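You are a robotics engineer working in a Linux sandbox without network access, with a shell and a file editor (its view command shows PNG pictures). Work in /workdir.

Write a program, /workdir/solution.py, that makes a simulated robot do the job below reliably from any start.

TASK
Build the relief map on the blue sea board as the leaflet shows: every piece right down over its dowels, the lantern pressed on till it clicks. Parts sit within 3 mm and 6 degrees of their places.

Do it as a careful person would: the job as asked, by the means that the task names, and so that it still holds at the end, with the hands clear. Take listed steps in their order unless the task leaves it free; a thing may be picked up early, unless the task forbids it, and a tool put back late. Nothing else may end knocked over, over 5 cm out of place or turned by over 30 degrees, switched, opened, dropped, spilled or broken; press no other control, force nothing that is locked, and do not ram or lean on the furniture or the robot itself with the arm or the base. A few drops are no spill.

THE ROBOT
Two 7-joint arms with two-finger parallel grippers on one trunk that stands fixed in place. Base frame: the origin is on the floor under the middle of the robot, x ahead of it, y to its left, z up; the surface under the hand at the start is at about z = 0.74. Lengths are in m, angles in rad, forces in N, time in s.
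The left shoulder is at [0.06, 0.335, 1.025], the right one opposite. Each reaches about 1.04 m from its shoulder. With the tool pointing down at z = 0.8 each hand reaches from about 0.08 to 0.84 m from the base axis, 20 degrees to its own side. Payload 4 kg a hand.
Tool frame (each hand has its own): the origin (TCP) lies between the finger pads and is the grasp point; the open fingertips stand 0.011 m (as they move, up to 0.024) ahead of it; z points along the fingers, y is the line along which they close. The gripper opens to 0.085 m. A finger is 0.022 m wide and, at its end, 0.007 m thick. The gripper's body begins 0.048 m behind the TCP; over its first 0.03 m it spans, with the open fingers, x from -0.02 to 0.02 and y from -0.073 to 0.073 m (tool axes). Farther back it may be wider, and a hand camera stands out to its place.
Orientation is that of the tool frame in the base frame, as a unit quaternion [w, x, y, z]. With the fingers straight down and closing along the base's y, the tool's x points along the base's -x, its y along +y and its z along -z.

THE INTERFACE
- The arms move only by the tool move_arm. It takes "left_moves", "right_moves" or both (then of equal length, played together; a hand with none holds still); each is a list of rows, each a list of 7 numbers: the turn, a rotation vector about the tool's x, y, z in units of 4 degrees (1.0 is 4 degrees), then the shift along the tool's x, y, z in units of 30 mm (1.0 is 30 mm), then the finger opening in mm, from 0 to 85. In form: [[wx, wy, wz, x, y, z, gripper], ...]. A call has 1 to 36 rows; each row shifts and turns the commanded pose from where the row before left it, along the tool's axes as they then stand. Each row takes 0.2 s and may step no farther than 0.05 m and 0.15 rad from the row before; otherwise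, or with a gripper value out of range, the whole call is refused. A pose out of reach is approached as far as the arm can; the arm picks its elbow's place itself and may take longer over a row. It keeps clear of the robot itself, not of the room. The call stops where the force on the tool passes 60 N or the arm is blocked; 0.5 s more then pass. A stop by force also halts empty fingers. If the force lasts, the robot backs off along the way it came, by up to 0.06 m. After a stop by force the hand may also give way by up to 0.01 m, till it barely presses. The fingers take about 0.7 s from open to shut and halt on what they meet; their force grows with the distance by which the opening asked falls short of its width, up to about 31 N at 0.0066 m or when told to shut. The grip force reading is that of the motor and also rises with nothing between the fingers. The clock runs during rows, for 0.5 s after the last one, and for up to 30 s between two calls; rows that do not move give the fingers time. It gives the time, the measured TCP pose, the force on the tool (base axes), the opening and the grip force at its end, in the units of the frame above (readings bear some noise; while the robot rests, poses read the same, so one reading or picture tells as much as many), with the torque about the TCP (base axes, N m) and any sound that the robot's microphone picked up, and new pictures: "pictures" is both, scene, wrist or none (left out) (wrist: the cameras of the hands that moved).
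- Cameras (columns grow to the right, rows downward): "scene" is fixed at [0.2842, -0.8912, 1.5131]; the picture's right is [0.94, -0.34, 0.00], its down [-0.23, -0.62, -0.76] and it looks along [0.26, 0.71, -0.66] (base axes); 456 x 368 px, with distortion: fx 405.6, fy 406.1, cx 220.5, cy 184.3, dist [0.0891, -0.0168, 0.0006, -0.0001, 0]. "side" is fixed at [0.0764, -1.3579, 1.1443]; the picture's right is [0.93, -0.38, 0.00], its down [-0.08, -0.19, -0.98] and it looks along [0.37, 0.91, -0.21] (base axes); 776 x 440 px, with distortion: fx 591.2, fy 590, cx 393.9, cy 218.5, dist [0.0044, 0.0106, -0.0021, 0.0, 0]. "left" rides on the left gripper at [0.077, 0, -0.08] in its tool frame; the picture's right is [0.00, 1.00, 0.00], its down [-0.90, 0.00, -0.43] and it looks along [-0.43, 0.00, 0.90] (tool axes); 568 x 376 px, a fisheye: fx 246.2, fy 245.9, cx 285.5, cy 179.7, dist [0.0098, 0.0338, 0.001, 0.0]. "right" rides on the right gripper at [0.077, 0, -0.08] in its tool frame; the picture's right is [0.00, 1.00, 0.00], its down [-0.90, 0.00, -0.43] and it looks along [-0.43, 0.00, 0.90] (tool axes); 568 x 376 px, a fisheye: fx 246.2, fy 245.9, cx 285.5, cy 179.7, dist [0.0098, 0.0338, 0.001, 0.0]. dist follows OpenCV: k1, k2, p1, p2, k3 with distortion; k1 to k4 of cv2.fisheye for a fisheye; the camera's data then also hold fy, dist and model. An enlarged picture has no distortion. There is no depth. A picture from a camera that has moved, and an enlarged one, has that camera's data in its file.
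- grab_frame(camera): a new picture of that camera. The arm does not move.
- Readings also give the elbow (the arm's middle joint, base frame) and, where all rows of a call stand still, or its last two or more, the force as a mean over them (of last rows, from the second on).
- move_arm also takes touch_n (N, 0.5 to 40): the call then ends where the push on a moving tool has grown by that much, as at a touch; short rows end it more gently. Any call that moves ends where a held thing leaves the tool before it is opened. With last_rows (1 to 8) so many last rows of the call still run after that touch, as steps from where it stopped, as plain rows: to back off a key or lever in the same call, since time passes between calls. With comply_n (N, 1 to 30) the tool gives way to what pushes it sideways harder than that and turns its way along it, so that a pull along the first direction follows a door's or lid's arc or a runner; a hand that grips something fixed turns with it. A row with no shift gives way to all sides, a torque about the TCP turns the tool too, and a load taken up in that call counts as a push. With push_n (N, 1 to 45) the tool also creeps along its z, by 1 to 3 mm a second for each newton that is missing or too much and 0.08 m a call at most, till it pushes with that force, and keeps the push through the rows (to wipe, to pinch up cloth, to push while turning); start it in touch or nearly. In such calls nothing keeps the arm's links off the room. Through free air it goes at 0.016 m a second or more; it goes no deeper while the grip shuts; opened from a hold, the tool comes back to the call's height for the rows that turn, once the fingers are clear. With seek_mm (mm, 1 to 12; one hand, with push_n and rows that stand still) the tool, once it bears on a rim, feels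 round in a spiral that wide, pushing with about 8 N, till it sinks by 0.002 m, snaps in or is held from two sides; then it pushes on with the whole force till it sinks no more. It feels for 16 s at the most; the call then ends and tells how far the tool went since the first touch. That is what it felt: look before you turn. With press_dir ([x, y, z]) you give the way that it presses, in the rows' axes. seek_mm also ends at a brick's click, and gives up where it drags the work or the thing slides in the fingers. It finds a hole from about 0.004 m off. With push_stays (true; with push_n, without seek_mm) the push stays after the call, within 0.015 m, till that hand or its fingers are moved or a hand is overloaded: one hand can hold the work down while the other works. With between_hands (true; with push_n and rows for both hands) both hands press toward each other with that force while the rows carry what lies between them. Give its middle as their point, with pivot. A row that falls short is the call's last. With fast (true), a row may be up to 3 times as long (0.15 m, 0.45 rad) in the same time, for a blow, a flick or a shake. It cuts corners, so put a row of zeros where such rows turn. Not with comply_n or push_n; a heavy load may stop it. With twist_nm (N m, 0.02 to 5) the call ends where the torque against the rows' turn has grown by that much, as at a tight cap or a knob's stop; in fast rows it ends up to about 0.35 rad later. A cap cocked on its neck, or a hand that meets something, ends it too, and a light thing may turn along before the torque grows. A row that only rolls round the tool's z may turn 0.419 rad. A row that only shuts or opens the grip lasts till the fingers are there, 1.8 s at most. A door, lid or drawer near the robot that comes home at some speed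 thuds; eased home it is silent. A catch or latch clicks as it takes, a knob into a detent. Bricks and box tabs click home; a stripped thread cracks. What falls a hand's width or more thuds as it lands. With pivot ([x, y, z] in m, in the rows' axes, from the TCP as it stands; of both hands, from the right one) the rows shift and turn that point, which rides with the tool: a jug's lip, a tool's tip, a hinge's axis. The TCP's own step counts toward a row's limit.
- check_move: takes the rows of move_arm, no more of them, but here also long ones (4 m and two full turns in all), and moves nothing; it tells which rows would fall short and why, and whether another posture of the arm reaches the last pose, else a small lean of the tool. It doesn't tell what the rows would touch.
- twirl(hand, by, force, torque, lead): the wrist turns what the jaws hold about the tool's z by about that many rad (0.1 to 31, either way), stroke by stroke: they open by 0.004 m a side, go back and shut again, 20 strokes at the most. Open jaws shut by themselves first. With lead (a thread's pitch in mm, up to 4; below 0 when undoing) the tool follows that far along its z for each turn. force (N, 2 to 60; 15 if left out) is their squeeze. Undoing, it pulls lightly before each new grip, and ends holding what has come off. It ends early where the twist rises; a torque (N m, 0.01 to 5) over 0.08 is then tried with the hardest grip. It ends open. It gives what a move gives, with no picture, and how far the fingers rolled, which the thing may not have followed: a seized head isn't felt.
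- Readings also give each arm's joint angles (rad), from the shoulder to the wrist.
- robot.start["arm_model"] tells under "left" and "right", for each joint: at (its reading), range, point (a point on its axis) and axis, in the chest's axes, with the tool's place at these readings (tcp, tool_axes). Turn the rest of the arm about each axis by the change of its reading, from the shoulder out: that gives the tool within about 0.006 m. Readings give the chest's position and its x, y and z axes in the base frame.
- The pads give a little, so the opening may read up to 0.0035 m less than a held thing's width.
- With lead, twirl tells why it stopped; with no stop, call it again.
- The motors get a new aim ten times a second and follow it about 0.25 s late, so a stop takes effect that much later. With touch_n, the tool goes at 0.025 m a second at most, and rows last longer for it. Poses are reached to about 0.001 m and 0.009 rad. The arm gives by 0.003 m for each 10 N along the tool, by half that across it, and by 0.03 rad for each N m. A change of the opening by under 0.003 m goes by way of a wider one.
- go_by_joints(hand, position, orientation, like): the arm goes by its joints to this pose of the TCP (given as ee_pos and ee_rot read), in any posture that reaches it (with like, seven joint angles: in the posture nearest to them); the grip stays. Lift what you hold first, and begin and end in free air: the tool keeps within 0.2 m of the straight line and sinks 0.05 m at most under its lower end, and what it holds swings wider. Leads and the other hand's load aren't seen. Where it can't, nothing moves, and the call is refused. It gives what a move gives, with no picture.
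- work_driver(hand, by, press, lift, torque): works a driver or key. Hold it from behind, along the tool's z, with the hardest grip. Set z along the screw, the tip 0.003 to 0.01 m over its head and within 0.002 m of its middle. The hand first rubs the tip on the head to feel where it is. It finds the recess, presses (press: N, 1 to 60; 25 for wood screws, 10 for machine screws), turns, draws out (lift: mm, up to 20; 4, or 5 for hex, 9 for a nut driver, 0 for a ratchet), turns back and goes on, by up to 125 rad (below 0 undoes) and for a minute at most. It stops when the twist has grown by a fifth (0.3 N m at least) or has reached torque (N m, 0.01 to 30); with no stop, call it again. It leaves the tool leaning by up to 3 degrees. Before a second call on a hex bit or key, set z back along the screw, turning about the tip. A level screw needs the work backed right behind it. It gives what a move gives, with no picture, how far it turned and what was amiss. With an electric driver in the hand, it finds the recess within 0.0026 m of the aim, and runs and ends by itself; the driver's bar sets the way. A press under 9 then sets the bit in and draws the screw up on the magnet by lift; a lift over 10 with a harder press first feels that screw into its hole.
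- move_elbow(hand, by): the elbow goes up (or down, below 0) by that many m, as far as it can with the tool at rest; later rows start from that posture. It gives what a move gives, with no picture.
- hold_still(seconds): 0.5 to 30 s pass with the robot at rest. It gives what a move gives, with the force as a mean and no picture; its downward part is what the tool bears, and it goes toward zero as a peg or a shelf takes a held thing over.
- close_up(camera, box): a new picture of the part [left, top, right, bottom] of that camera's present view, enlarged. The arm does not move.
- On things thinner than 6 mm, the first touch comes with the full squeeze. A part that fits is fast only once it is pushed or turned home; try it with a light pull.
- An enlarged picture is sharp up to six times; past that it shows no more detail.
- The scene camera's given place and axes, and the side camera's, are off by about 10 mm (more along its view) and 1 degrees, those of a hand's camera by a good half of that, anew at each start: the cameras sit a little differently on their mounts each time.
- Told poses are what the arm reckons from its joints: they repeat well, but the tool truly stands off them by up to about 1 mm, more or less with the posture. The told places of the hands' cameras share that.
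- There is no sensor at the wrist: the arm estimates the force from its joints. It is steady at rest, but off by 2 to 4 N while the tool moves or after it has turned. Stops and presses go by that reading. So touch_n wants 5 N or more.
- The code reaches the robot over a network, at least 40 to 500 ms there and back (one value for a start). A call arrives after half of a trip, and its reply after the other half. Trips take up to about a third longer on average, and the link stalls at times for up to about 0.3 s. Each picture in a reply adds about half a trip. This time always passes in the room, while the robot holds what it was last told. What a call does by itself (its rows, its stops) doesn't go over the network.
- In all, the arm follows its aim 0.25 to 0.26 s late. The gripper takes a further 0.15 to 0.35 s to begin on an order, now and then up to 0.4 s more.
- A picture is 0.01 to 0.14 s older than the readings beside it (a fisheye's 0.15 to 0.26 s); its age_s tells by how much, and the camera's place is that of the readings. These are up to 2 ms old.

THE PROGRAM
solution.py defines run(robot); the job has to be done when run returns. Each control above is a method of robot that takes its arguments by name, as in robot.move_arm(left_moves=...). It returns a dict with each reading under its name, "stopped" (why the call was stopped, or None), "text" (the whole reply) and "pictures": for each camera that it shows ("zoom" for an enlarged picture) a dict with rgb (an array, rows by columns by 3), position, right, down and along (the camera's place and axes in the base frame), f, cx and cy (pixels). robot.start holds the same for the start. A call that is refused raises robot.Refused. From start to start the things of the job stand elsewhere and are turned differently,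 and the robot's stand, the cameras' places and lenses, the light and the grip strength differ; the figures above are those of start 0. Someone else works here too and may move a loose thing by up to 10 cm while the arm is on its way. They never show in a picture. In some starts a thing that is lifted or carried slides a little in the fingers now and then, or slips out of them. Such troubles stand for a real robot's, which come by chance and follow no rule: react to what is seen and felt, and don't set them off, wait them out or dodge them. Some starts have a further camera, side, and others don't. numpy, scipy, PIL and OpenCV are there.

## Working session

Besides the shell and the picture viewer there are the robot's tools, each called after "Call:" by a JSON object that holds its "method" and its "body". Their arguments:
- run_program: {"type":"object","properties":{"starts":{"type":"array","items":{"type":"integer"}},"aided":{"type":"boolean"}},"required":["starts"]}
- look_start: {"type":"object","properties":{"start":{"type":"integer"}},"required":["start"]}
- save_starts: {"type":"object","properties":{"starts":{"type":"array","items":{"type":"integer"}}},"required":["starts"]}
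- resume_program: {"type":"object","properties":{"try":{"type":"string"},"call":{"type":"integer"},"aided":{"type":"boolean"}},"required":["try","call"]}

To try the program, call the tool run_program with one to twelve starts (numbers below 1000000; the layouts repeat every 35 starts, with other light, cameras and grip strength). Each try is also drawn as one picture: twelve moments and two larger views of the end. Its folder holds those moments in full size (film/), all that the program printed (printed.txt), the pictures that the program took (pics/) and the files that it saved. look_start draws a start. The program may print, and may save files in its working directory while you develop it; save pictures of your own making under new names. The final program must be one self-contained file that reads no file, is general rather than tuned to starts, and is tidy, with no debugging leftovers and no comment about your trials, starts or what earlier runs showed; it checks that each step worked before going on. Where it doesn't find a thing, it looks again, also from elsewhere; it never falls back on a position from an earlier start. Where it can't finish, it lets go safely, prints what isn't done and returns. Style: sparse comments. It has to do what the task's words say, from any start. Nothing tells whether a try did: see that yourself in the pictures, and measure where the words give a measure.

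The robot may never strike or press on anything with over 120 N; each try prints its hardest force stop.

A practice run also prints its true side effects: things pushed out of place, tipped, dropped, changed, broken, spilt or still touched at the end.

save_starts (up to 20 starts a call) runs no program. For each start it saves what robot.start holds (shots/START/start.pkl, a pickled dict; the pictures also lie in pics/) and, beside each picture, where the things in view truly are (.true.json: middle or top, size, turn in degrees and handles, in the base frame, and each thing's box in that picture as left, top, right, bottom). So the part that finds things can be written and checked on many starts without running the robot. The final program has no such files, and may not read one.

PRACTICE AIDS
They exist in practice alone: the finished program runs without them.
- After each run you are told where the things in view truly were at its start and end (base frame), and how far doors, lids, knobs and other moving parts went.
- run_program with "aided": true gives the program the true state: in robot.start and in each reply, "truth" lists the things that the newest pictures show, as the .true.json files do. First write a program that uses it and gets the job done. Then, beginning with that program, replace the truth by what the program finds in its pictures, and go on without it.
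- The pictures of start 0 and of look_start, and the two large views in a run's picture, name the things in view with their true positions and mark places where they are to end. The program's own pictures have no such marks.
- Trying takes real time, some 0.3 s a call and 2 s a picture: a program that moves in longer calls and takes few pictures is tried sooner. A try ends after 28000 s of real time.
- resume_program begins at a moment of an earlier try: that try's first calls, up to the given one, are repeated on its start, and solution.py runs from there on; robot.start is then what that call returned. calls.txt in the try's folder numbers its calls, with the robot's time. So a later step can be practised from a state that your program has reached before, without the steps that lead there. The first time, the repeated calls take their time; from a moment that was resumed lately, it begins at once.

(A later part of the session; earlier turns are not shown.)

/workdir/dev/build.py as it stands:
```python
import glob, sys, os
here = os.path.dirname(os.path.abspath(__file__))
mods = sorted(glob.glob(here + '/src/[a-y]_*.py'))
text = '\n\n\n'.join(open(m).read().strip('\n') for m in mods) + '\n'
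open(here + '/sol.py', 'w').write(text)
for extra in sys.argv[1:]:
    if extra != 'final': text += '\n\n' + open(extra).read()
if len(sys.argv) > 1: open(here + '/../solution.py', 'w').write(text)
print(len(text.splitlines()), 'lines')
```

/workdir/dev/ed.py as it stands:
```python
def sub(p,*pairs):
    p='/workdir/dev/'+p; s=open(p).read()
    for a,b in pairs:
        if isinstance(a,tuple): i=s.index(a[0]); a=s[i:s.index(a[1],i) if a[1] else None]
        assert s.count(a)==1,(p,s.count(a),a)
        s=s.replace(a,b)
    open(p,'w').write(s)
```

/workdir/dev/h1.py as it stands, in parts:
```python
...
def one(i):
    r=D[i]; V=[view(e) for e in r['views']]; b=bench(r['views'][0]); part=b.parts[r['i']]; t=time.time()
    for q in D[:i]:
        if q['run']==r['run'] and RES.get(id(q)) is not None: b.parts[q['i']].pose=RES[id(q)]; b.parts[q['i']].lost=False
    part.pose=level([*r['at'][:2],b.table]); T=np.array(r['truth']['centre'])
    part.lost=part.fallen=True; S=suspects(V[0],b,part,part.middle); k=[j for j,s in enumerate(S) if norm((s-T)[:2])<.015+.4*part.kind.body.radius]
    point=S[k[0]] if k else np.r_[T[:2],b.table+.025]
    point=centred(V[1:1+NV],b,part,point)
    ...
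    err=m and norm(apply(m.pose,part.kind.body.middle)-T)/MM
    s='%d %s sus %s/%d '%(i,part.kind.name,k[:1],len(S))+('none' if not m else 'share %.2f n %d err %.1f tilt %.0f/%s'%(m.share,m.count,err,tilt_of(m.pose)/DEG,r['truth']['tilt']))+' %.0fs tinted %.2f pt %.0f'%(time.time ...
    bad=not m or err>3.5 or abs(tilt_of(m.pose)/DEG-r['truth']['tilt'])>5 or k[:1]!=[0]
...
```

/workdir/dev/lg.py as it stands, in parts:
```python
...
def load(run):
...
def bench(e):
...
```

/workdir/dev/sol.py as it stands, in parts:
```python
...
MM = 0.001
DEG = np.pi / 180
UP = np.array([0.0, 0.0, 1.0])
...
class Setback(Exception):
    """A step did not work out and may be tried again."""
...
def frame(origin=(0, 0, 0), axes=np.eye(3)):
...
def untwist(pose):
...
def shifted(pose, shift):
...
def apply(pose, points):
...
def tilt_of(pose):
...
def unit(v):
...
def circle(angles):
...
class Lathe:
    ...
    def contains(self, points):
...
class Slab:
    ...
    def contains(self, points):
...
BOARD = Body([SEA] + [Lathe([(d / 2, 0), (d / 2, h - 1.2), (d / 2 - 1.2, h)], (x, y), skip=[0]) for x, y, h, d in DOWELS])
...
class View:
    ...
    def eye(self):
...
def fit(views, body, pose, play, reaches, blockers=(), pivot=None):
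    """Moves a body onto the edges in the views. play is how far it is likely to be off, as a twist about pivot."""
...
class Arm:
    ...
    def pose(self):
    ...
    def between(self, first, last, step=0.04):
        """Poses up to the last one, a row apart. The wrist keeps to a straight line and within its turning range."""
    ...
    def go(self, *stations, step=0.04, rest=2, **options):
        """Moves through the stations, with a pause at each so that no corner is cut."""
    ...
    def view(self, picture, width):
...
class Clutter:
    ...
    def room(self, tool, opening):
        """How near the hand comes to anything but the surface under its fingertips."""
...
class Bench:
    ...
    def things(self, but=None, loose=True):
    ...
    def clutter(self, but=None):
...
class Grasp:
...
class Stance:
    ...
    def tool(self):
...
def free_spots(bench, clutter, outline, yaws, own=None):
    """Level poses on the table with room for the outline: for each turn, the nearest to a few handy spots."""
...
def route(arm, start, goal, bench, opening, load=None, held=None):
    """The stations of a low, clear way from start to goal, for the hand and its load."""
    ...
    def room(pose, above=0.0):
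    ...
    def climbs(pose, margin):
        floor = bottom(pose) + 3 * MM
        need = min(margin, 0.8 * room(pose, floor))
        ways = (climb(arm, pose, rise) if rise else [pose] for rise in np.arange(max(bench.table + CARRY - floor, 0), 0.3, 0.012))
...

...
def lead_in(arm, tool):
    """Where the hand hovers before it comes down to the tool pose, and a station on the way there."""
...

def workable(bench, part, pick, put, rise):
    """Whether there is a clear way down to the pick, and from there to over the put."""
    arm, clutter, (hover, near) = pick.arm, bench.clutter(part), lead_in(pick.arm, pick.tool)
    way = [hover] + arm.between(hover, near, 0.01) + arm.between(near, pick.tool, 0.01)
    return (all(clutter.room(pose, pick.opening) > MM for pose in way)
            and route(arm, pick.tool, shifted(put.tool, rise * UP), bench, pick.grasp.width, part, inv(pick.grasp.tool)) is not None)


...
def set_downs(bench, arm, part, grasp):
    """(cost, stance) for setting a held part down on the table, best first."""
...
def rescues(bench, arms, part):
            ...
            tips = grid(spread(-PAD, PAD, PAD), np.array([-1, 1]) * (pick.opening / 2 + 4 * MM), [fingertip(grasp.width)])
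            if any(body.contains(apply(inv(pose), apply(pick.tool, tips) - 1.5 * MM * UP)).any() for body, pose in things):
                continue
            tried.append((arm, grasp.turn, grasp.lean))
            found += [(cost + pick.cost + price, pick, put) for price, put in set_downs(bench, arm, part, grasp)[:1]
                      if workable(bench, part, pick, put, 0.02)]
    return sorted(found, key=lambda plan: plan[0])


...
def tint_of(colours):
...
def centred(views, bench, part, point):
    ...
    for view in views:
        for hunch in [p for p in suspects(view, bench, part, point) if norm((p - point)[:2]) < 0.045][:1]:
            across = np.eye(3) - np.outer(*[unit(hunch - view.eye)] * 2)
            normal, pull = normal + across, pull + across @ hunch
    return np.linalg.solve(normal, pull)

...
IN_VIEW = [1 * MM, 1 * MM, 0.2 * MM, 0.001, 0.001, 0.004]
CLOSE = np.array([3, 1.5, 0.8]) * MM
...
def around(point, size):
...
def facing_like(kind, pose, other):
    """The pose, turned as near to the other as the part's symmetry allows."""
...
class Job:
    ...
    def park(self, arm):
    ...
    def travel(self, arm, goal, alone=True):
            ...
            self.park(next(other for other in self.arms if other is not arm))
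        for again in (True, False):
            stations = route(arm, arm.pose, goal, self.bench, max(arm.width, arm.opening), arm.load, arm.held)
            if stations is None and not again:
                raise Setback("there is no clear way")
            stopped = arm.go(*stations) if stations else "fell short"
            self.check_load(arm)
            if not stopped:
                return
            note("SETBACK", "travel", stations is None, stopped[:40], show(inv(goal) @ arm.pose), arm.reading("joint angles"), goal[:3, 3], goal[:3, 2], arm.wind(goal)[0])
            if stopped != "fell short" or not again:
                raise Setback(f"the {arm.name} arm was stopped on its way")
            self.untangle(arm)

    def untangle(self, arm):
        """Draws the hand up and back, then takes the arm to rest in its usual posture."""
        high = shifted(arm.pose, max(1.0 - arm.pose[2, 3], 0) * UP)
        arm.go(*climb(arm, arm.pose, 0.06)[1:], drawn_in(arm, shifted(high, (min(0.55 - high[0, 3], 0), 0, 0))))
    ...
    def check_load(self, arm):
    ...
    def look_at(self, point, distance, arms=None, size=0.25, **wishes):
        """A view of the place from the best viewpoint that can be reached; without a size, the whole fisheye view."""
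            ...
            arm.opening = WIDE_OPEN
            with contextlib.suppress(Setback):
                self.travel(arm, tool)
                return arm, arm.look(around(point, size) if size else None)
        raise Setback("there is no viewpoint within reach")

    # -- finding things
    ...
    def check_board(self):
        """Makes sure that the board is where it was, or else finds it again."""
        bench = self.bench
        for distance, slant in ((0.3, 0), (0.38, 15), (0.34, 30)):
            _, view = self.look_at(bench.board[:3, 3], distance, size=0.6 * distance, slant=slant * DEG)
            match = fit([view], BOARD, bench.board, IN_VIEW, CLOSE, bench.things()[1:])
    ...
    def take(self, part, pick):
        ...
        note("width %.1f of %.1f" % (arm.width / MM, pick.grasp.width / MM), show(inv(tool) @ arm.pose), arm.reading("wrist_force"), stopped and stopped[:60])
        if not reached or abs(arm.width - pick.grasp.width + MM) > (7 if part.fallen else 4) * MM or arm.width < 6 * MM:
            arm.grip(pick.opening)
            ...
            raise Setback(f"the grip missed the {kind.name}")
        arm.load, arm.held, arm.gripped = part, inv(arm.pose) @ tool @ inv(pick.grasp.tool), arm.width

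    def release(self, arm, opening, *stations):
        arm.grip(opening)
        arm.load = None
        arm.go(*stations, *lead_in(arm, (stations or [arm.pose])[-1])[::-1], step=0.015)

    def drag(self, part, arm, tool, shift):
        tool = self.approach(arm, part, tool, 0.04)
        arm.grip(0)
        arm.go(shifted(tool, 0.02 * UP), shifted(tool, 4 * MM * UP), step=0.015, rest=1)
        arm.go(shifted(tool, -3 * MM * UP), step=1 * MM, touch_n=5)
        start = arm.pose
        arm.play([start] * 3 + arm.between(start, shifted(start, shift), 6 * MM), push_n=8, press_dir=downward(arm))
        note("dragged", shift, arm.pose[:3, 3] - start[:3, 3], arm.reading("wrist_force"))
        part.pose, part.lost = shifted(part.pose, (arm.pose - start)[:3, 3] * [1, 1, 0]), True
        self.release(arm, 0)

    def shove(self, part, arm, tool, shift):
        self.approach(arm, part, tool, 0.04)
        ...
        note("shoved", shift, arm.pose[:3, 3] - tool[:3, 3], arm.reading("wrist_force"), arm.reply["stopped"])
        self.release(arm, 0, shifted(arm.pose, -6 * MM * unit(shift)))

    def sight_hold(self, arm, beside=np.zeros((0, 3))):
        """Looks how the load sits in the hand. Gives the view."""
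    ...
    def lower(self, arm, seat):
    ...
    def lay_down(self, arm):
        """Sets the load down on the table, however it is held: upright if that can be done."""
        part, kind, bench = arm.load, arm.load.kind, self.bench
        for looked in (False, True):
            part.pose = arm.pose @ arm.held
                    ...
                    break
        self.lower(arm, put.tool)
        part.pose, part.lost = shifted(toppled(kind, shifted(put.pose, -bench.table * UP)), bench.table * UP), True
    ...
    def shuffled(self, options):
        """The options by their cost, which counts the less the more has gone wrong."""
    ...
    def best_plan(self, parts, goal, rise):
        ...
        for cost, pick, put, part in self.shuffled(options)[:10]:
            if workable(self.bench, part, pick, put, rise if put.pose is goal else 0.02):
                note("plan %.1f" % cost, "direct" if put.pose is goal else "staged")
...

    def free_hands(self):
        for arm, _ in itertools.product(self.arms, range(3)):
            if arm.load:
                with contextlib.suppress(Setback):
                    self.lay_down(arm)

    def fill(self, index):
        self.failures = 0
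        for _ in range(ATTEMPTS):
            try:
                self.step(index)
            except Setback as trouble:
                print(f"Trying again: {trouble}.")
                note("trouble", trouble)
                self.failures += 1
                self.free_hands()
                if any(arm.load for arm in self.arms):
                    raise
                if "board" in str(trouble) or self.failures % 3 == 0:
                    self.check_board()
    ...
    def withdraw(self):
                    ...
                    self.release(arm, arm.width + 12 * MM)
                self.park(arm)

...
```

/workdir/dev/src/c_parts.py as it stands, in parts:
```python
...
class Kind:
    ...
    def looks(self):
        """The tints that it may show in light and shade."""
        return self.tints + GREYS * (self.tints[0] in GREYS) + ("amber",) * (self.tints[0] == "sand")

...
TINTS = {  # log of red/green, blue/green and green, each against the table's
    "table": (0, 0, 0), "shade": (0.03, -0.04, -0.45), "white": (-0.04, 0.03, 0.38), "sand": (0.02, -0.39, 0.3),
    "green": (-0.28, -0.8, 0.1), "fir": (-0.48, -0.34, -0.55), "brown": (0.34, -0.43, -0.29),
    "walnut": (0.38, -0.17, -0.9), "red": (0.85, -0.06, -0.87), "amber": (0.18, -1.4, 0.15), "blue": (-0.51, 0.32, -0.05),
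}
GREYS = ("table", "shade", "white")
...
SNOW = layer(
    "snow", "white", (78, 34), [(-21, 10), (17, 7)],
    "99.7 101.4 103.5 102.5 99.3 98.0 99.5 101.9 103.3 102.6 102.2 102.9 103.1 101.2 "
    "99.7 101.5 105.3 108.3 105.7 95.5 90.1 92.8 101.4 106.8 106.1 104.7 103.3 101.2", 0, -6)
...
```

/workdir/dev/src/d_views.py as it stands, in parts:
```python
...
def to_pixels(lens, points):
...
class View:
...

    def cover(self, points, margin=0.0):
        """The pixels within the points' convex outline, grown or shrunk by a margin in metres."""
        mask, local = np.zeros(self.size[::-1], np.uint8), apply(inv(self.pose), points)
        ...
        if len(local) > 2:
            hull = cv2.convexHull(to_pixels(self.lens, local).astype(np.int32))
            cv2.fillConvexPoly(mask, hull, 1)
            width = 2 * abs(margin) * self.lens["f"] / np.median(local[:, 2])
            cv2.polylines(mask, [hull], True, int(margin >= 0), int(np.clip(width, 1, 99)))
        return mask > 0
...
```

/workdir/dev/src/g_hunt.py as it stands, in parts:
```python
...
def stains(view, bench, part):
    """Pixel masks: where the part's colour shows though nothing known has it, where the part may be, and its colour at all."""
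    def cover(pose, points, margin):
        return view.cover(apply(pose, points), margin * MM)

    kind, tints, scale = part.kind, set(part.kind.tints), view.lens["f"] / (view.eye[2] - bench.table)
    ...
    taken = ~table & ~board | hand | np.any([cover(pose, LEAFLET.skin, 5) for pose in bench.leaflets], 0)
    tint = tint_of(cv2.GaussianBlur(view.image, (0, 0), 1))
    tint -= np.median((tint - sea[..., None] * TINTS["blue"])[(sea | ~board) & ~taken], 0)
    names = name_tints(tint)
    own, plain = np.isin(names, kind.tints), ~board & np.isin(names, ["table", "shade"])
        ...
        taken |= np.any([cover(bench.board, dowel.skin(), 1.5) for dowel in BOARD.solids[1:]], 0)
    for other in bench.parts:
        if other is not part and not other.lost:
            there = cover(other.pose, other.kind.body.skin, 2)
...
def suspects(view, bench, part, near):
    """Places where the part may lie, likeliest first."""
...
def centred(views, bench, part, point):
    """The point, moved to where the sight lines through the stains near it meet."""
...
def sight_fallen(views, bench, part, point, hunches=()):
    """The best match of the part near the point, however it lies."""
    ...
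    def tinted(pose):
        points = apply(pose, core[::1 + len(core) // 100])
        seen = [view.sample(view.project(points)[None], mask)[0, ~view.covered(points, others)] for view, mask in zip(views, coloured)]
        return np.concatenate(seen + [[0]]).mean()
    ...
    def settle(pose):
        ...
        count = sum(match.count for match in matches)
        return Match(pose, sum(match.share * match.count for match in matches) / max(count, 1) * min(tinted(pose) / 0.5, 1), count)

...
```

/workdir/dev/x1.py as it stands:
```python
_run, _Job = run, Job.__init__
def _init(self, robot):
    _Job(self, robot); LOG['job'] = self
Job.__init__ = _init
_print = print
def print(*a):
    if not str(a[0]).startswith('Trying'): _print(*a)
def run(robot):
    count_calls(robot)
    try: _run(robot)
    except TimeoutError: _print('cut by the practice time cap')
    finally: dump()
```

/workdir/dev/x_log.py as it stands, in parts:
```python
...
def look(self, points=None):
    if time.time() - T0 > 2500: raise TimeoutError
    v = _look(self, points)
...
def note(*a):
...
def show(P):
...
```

View /workdir/v/a.png

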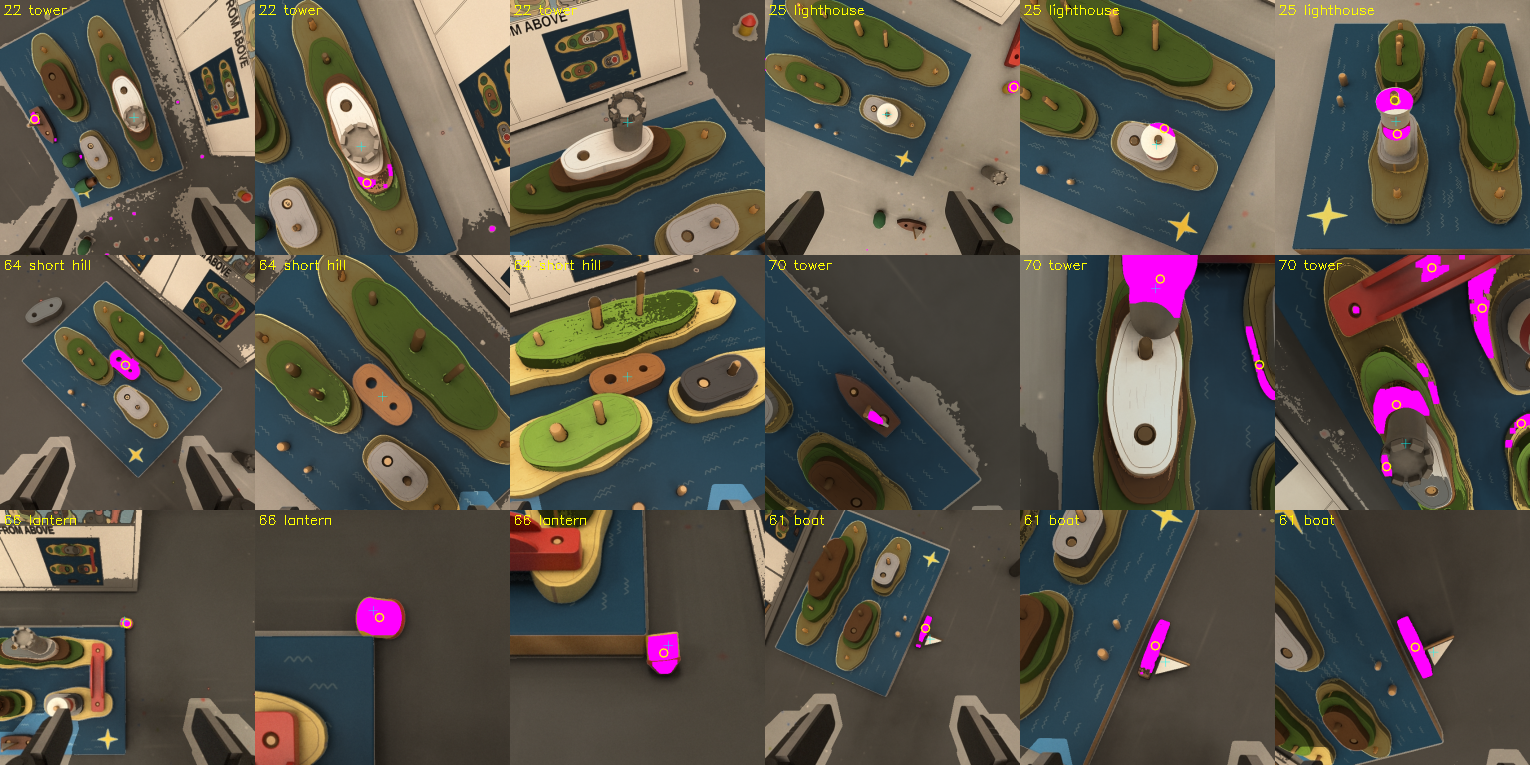

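```bash
cd /workdir/dev; export OMP_NUM_THREADS=1 OPENBLAS_NUM_THREADS=1; cat > /tmp/e2.py <<'E'
from ed import sub
sub('src/g_hunt.py',
('''    tint = tint_of(cv2.GaussianBlur(view.image, (0, 0), 1))
    tint -= np.median((tint - sea[..., None] * TINTS["blue"])[(sea | ~board) & ~taken], 0)
''','''    others = [(p.kind, cover(p.pose, p.kind.body.skin, 2)) for p in bench.parts if p is not part and not p.lost]
    ground = (sea | ~board) & ~np.any([taken] + [there for _, there in others], 0)
    tint = tint_of(cv2.GaussianBlur(view.image, (0, 0), 1))
    tint -= np.median((tint - sea[..., None] * TINTS["blue"])[ground | ~ground.any()], 0)
'''),
(('''    for other in bench.parts:
        if other is not part''','''    grit ='''),'''    for other, there in others:
        own &= ~(there & np.isin(names, other.looks))
        if other.flat and not set(other.looks) & tints:
            bare |= there & np.isin(names, other.tints)
'''),
('''        points = apply(pose, core[::1 + len(core) // 100])
''','''        points = apply(pose, core[body.bulk[0].contains(core)][::2])
'''),
('min(tinted(pose) / 0.5, 1)','min(tinted(pose) / 0.4, 1)'))
E
PYTHONPATH=. python /tmp/e2.py; python build.py; python h1.py 2;  python q2.py 22 25 64 70 66 61
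```

```text
2090 lines
6 tree sus []/1 share 0.00 n 0 err 428.9 tilt 0/0 1s tinted 0.00 pt 2
22 tower sus []/1 share 0.91 n 87 err 1.8 tilt 4/0 2s tinted 0.99 pt 63
25 lighthouse sus []/1 share 0.95 n 214 err 0.9 tilt 0/0 4s tinted 0.75 pt 13
47 bridge sus [0]/1 share 0.77 n 548 err 1.1 tilt 90/90 5s tinted 0.54 pt 12
59 rock sus [0]/1 share 0.85 n 264 err 6.9 tilt 90/90 3s tinted 0.99 pt 17
60 rock sus [0]/1 share 0.92 n 263 err 5.7 tilt 24/23 3s tinted 0.99 pt 6
61 boat sus [0]/1 share 0.82 n 395 err 9.8 tilt 90/90 4s tinted 0.97 pt 19
62 boat sus [0]/1 share 0.90 n 395 err 10.2 tilt 90/90 5s tinted 0.94 pt 18
63 boat sus [0]/1 share 0.88 n 390 err 5.7 tilt 69/69 5s tinted 0.97 pt 21
64 short hill sus [0]/1 share 0.87 n 203 err 1.0 tilt 175/0 4s tinted 0.97 pt 7
66 lantern sus [0]/1 share 0.86 n 166 err 6.2 tilt 133/160 3s tinted 0.97 pt 5
67 lighthouse sus [0]/2 share 0.87 n 262 err 6.4 tilt 92/92 5s tinted 0.84 pt 15
68 lighthouse sus [0]/2 share 0.82 n 283 err 6.4 tilt 92/92 5s tinted 0.93 pt 6
69 lighthouse sus [0]/2 share 0.87 n 273 err 7.2 tilt 92/92 5s tinted 0.86 pt 15
70 tower sus []/0 share 0.50 n 125 err 18.4 tilt 11/0 2s tinted 0.89 pt 53
good 57 of 71  shares [0.67, 0.73, 0.75, 0.76, 0.77, 0.8, 0.81, 0.81, 0.82, 0.82, 0.82, 0.83, 0.84, 0.85, 0.87, 0.88, 0.89, 0.9, 0.92, 0.92, 0.94, 0.94, 0.94, 0.95, 0.95, 0.96, 0.96, 0.96, 0.97, 0.97, 0.98, 0.98, 0.98, 0.98, 0.98, 0.98, 0.98, 0.98, 0.99, 0.99, 0.99, 0.99, 0.99, 0.99, 0.99, 0.99, 1.0, 1.0, 1.0, 1.0, 1.0, 1.0, 1.0, 1.0, 1.0, 1.0, 1.0]
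```

View /workdir/v/a.png

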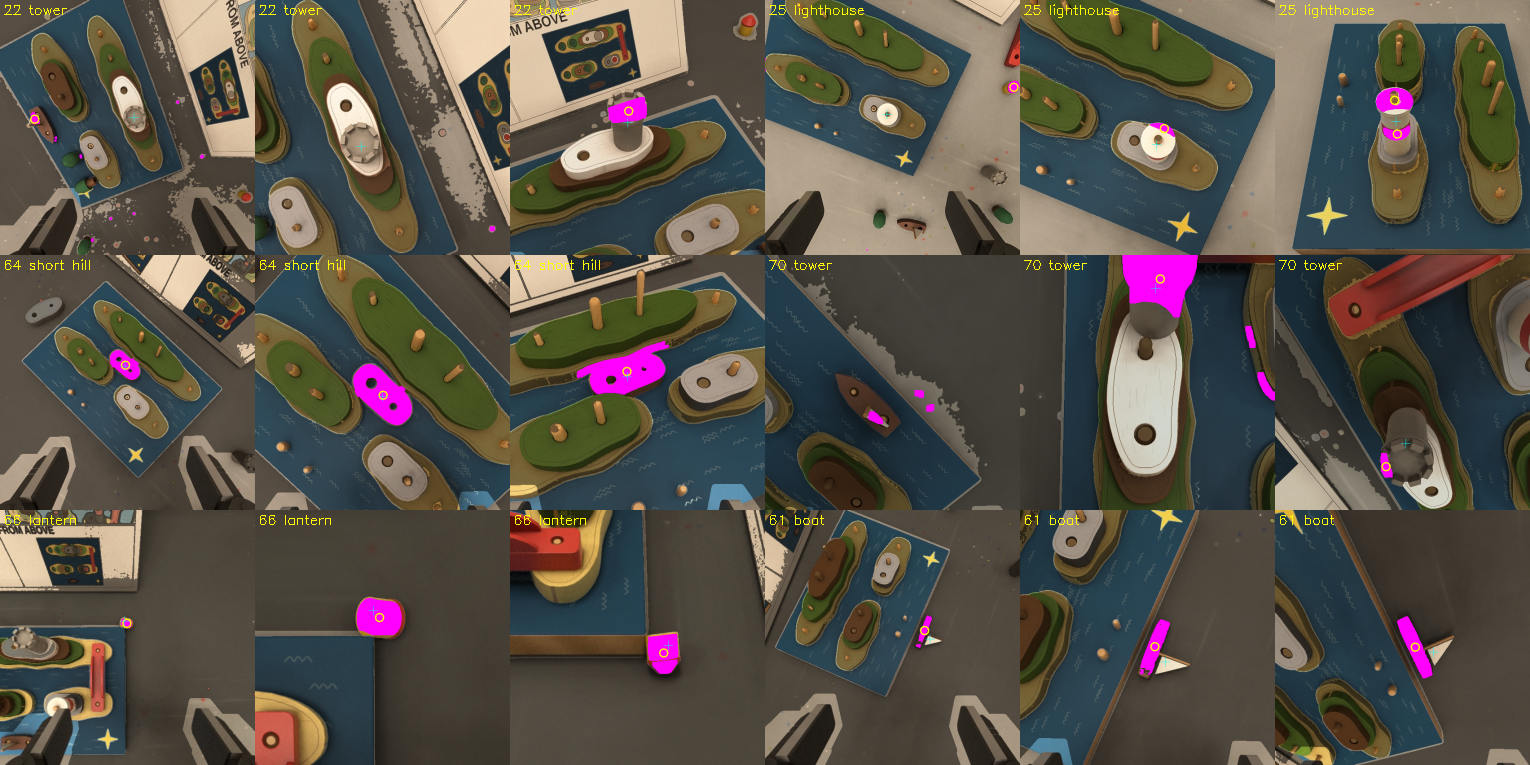

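```bash
cd /workdir/dev; export OMP_NUM_THREADS=1 OPENBLAS_NUM_THREADS=1; cat > /tmp/e3.py <<'E'
from ed import sub
sub('src/d_views.py',
('''    def cover(self, points, margin=0.0):
        """The pixels within the points' convex outline, grown or shrunk by a margin in metres."""''',
'''    def cover(self, points, margin=0.0, ring=False):
        """The pixels within a ring of points or their convex outline, grown or shrunk by a margin in metres."""'''),
('''            hull = cv2.convexHull(to_pixels(self.lens, local).astype(np.int32))
            cv2.fillConvexPoly(mask, hull, 1)
''','''            pixels = to_pixels(self.lens, local).astype(np.int32)
            outline = pixels if ring else cv2.convexHull(pixels)
            cv2.fillPoly(mask, [outline], 1)
'''),
('cv2.polylines(mask, [hull], True','cv2.polylines(mask, [outline], True'))
sub('src/c_parts.py',
('''        return self.tints + GREYS * (self.tints[0] in GREYS) + ("amber",) * (self.tints[0] == "sand")''',
 '''        return self.tints + GREYS * (self.tints[0] in GREYS)'''))
sub('src/g_hunt.py',
('''    def cover(pose, points, margin):
        return view.cover(apply(pose, points), margin * MM)
''','''    def cover(pose, points, margin, ring=False):
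        return view.cover(apply(pose, points), margin * MM, ring)
'''),
('''others = [(p.kind, cover(''','''others = [(p, cover('''),
(('''    for other, there in others:''','''    grit ='''),'''    for other, there in others:
        alike = np.isin(names, other.kind.tints if other.kind is SNOW else other.kind.looks)
        if other.kind.flat:
            top = cover(other.pose, other.kind.body.bulk[0].rim[0] + other.kind.body.high * UP, -1, ring=True)
            bare |= there & alike & (other.kind.tints[0] not in kind.looks)
            alike |= ~top & ~np.isin(names, ["red", "fir"]) & other.placed
        own &= ~(there & alike)
'''))
E
PYTHONPATH=. python /tmp/e3.py; python build.py; python h1.py 2;  python q2.py 22 25 64 70 67 63
```

```text
2094 lines
6 tree sus []/1 share 0.00 n 0 err 428.9 tilt 0/0 1s tinted 0.00 pt 2
25 lighthouse sus []/1 share 0.95 n 214 err 1.0 tilt 0/0 5s tinted 0.73 pt 38
47 bridge sus [0]/1 share 0.77 n 548 err 1.1 tilt 90/90 5s tinted 0.54 pt 12
59 rock sus [0]/1 share 0.85 n 264 err 6.9 tilt 90/90 3s tinted 0.99 pt 17
60 rock sus [0]/1 share 0.92 n 263 err 5.7 tilt 24/23 3s tinted 0.99 pt 6
61 boat sus [0]/1 share 0.82 n 395 err 9.8 tilt 90/90 4s tinted 0.97 pt 19
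62 boat sus [0]/1 share 0.90 n 395 err 10.2 tilt 90/90 4s tinted 0.94 pt 18
63 boat sus [0]/1 share 0.88 n 390 err 5.7 tilt 69/69 5s tinted 0.97 pt 21
64 short hill sus [0]/1 share 1.00 n 203 err 1.8 tilt 179/0 4s tinted 0.90 pt 4
66 lantern sus [0]/1 share 0.86 n 166 err 6.2 tilt 133/160 3s tinted 0.97 pt 5
67 lighthouse sus [0]/2 share 0.87 n 262 err 6.4 tilt 92/92 4s tinted 0.82 pt 12
68 lighthouse sus [0]/2 share 0.82 n 283 err 6.4 tilt 92/92 4s tinted 0.93 pt 24
69 lighthouse sus [0]/2 share 0.87 n 275 err 7.4 tilt 94/92 4s tinted 0.87 pt 16
70 tower sus []/0 share 0.50 n 125 err 18.4 tilt 11/0 2s tinted 0.89 pt 52
good 58 of 71  shares [0.67, 0.73, 0.75, 0.76, 0.77, 0.8, 0.81, 0.81, 0.82, 0.82, 0.82, 0.83, 0.84, 0.85, 0.87, 0.88, 0.9, 0.9, 0.9, 0.92, 0.92, 0.94, 0.94, 0.94, 0.95, 0.95, 0.96, 0.96, 0.96, 0.97, 0.97, 0.98, 0.98, 0.98, 0.98, 0.98, 0.98, 0.98, 0.98, 0.99, 0.99, 0.99, 0.99, 0.99, 0.99, 0.99, 0.99, 1.0, 1.0, 1.0, 1.0, 1.0, 1.0, 1.0, 1.0, 1.0, 1.0, 1.0]
```

View /workdir/v/a.png

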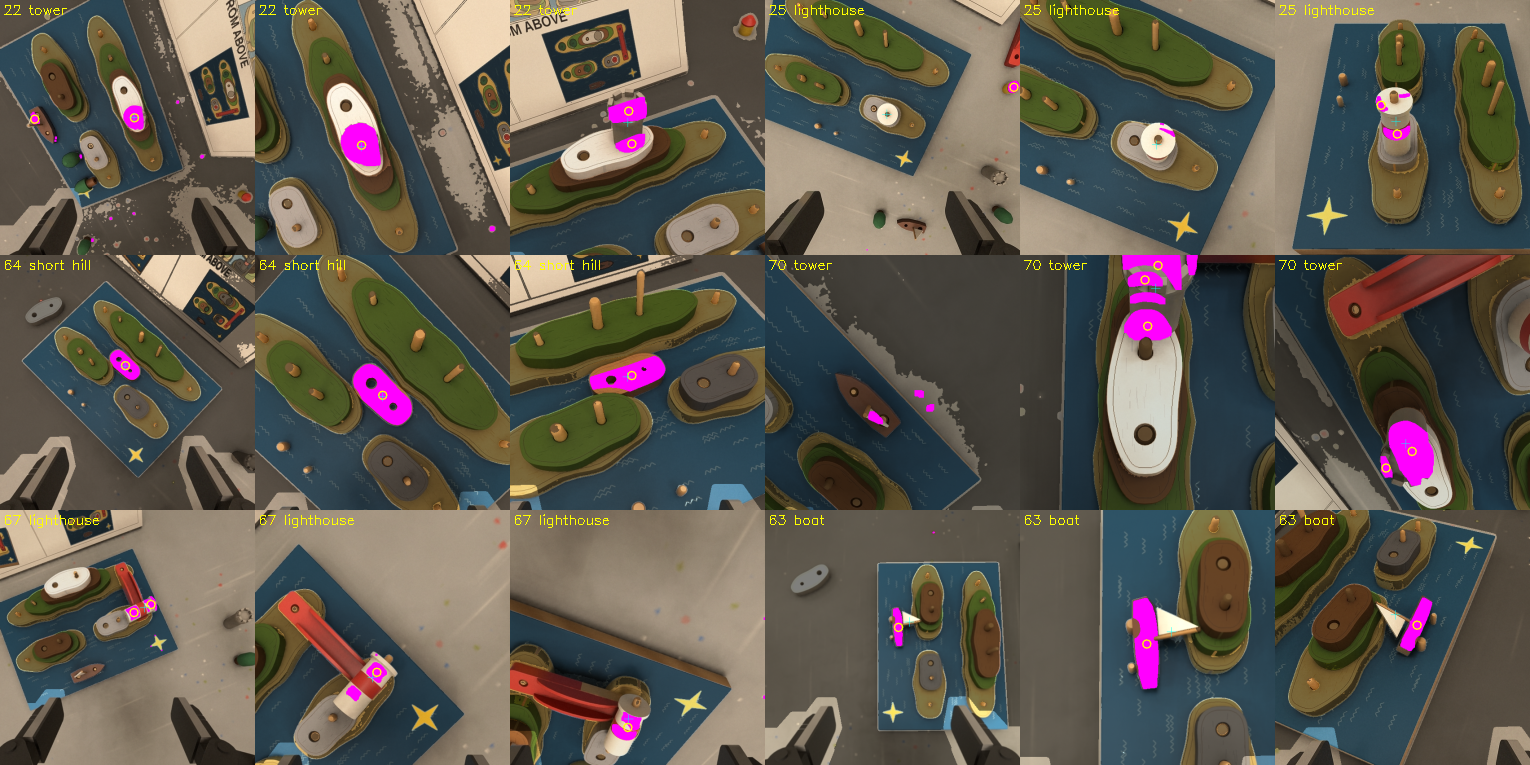

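```bash
cd /workdir/dev; export OMP_NUM_THREADS=1 OPENBLAS_NUM_THREADS=1; cat > /tmp/e4.py <<'E'
from ed import sub
sub('src/g_hunt.py',
('''~top & ~np.isin(names, ["red", "fir"]) & other.placed''','''~top & ~np.isin(names, ["red", "fir", "white", "table"]) & other.placed'''))
E
PYTHONPATH=. python /tmp/e4.py; python build.py; cat > q3.py <<'E'
from lg import *
D=pickle.load(open('drops.pkl','rb')); r=D[70]; b=bench(r['views'][0]); part=b.parts[12]; part.lost=part.fallen=True; T=np.array(r['truth']['centre'])
V=[view(e) for e in r['views'][1:]]; p=np.r_[T[:2],b.table+.025]
for v in V: print(v.eye, suspects(v,b,part,p))
c=centred(V,b,part,p); print(c)
for q in (p,c,T):
    m=sight_fallen(V,b,part,q); print(m.share,apply(m.pose,part.kind.body.middle))
E
python q3.py
```

```text
2094 lines
[0.68 0.12 0.97] [array([ 0.67, -0.01,  0.79]), array([0.68, 0.04, 0.82])]
[ 0.64 -0.04  0.96] [array([0.69, 0.07, 0.76]), array([0.71, 0.07, 0.78])]
[ 0.67 -0.01  0.79]
0.48 [0.68 0.05 0.82]
0.43119266055045874 [ 0.68 -0.    0.81]
0.824 [0.67 0.03 0.83]
```

```bash
cd /workdir/dev; export OMP_NUM_THREADS=1 OPENBLAS_NUM_THREADS=1; cat > /tmp/e5.py <<'E'
from ed import sub
sub('src/g_hunt.py',
('''        for hunch in [p for p in suspects(view, bench, part, point) if norm((p - point)[:2]) < 0.045][:1]:
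            across = np.eye(3) - np.outer(*[unit(hunch - view.eye)] * 2)
            normal, pull = normal + across, pull + across @ hunch
''','''        ways = [unit(hunch - view.eye) for hunch in suspects(view, bench, part, point)]
        for way in [way for way in ways if norm(np.cross(way, point - view.eye)) < 0.045][:1]:
            across = np.eye(3) - np.outer(way, way)
            normal, pull = normal + across, pull + across @ view.eye
'''))
# handling
sub('src/f_plan.py',
('''need = min(margin, 0.8 * room(pose, floor))''','''need = min(margin, room(pose, floor) - 2 * MM)'''),
('''def workable(bench, part, pick, put, rise):
    """Whether there is a clear way down to the pick, and from there to over the put."""
    arm, clutter, (hover, near) = pick.arm, bench.clutter(part), lead_in(pick.arm, pick.tool)
    way = [hover] + arm.between(hover, near, 0.01) + arm.between(near, pick.tool, 0.01)
    return (all(clutter.room(pose, pick.opening) > MM for pose in way)
            and route(arm, pick.tool, shifted(put.tool, rise * UP), bench, pick.grasp.width, part, inv(pick.grasp.tool)) is not None)''',
'''def takeable(clutter, pick):
    """Whether the way down to the pick is clear, and nothing else comes between the closing fingers."""
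    hover, near = lead_in(pick.arm, pick.tool)
    way = [hover] + pick.arm.between(hover, near, 0.01) + pick.arm.between(near, pick.tool, 0.01)
    return clutter.room(pick.tool, pick.grasp.width + 3 * MM) > 0.5 * MM and all(clutter.room(pose, pick.opening) > MM for pose in way)


def carriable(bench, part, pick, put, rise):
    return route(pick.arm, pick.tool, shifted(put.tool, rise * UP), bench, pick.grasp.width, part, inv(pick.grasp.tool)) is not None'''))
sub('src/f_right.py',
('''            if any(body.contains(apply(inv(pose), apply(pick.tool, tips) - 1.5 * MM * UP)).any() for body, pose in things):
                continue
''','''            tips = apply(pick.tool, tips) - 1.5 * MM * UP
            if any(body.contains(apply(inv(pose), tips)).any() for body, pose in things) or not takeable(clutter, pick):
                continue
'''),
('if workable(bench, part, pick, put, 0.02)]','if carriable(bench, part, pick, put, 0.02)]'))
sub('src/h_job.py',
('''            if workable(self.bench, part, pick, put, rise if put.pose is goal else 0.02):''',
 '''            if takeable(self.bench.clutter(part), pick) and carriable(self.bench, part, pick, put, rise if put.pose is goal else 0.02):'''),
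('''        if not reached or abs(arm.width - pick.grasp.width + MM) > (7 if part.fallen else 4) * MM or arm.width < 6 * MM:''',
 '''        least = max(pick.grasp.width - (8 if part.fallen else 5) * MM, 6 * MM)
        if not (reached and least < arm.width < pick.grasp.width + 3 * MM):'''),
('''inv(arm.pose) @ tool @ inv(pick.grasp.tool), arm.width

''','''inv(arm.pose) @ tool @ inv(pick.grasp.tool), arm.width
        if part.fallen:
            self.hoist(arm, pick.opening)

    def hoist(self, arm, opening):
        """Lifts a part from where it fell, and sets it back if the board comes along."""
        part, bench, start = arm.load, self.bench, arm.pose
        arm.go(shifted(start, 0.028 * UP), step=4 * MM)
        self.check_load(arm)
        view = self.sight_hold(arm, around(start[:3, 3], 0.07))[0]
        board = fit([view], BOARD, bench.board, IN_VIEW, CLOSE, bench.things(part)[1:] + [(part.kind.body, arm.pose @ arm.held)])
        note("  hoisted, board %.2f %d" % (board.share, board.count), show(inv(bench.board) @ board.pose))
        if board.share < 0.35 and board.count > 40:
            arm.go(start, step=4 * MM, touch_n=9)
            part.lost = True
            self.release(arm, opening)
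            raise Setback("the board has moved")

'''),
(('''        for looked in (False, True):''','''        self.lower(arm, put.tool)'''),'''        for again in (True, False):
            part.pose = arm.pose @ arm.held
            options = set_downs(bench, arm, part, Grasp(0, 0, inv(arm.held), arm.width))
            put = next((put for _, put in self.shuffled(options)[:8]
                        if route(arm, arm.pose, shifted(put.tool, 0.02 * UP), bench, arm.width, part, arm.held)), None)
            if not put:
                raise Setback(f"there is nowhere to set the {kind.name} down")
            note("lay down", put.pose[:3, 3], "lean %.0f roll %.0f tilt %.0f" % (np.arcsin(put.tool[2, 0]) / DEG, np.arcsin(put.tool[2, 1]) / DEG, tilt_of(put.pose) / DEG))
            self.travel(arm, shifted(put.tool, 0.02 * UP))
            part.fallen, before = True, arm.held
            if again:
                self.sight_hold(arm)
            slide = untwist(inv(facing_like(kind, before, arm.held)) @ arm.held)
            if norm(slide[:3]) < 3 * MM and norm(slide[3:]) < 3 * DEG:
                break
'''),
(('''    def free_hands(self):''','''    def fill('''),'''    def free_hands(self):
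        """Sets down whatever is held: by plan, or else by feel on the clearest spot."""
        for arm, attempt in itertools.product(self.arms, range(3)):
            with contextlib.suppress(Setback):
                if arm.load and attempt:
                    self.untangle(arm)
                if arm.load:
                    self.lay_down(arm)
        for arm in self.arms:
            if arm.load:
                part, over = arm.load, frame((0.45, 0.36 * arm.side, arm.rest[2, 3]), arm.rest[:3, :3])
                spots = free_spots(self.bench, self.bench.clutter(part), part.kind.body.radius * circle(np.arange(12)), [0])
                over[:2, 3] = min((spot[:2, 3] for spot in spots), key=lambda spot: norm(spot - over[:2, 3]), default=over[:2, 3])
                arm.go(over)
                arm.go(shifted(over, (self.bench.table - over[2, 3]) * UP), step=5 * MM, touch_n=6)
                part.pose, part.lost, part.fallen = arm.pose @ arm.held, True, True
                self.release(arm, arm.width + 14 * MM)

'''),
('''                self.free_hands()
                if any(arm.load for arm in self.arms):
                    raise
''','''                self.free_hands()
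'''),
('''            with contextlib.suppress(Setback):
                if arm.load:
                    arm.go(shifted(arm.pose, (self.bench.table - arm.pose[2, 3]) * UP), step=4 * MM, touch_n=6)
                    self.release(arm, arm.width + 12 * MM)
                self.park(arm)''','''            self.park(arm)'''),
('''        self.release(arm, 0, shifted(arm.pose, -6 * MM * unit(shift)))
''','''        self.release(arm, 0, shifted(arm.pose, -6 * MM * unit(shift)))
        self.check_board()
'''),
('''        for distance, slant in ((0.3, 0), (0.38, 15), (0.34, 30)):
            _, view = self.look_at(bench.board[:3, 3], distance, size=0.6 * distance, slant=slant * DEG)''',
'''        for distance, size, slant in ((0.3, 0.18, 0), (0.38, 0.3, 15), (0.34, 0.2, 30), (0.45, None, 0)):
            _, view = self.look_at(bench.board[:3, 3], distance, size=size, slant=slant * DEG)'''))
E
PYTHONPATH=. python /tmp/e5.py; python build.py; python q3.py; grep -n "workable" *.py src/*.py | grep -v "^sol.py"; grep -h "^.*width" ../runs/01[56]*/notes.txt | awk '{d=$3-$5; print int(d+100.5)-100}' | sort -n | uniq -c
```

```text
2122 lines
[0.68 0.12 0.97] [array([ 0.67, -0.01,  0.79]), array([0.68, 0.04, 0.82])]
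[ 0.64 -0.04  0.96] [array([0.69, 0.07, 0.76]), array([0.71, 0.07, 0.78])]
[0.67 0.03 0.84]
0.48 [0.68 0.05 0.82]
0.832 [0.67 0.03 0.83]
0.824 [0.67 0.03 0.83]
      1 -32
      2 -2
     12 -1
    166 0
     51 1
      1 5
      1 18
```

```bash
cd /workdir/dev; sed -i '/global TINTED/d' src/g_hunt.py; sed -i 's/sol.TINTED/1/' h1.py; sed -i 's/T0 > 2500/T0 > 3600/' x_log.py; python build.py x_log.py x1.py x3.py; python -m pyflakes sol.py 2>&1 | grep -v "'note'\|'show'" | head
```

```text
2194 lines
python3.13: No module named pyflakes
```

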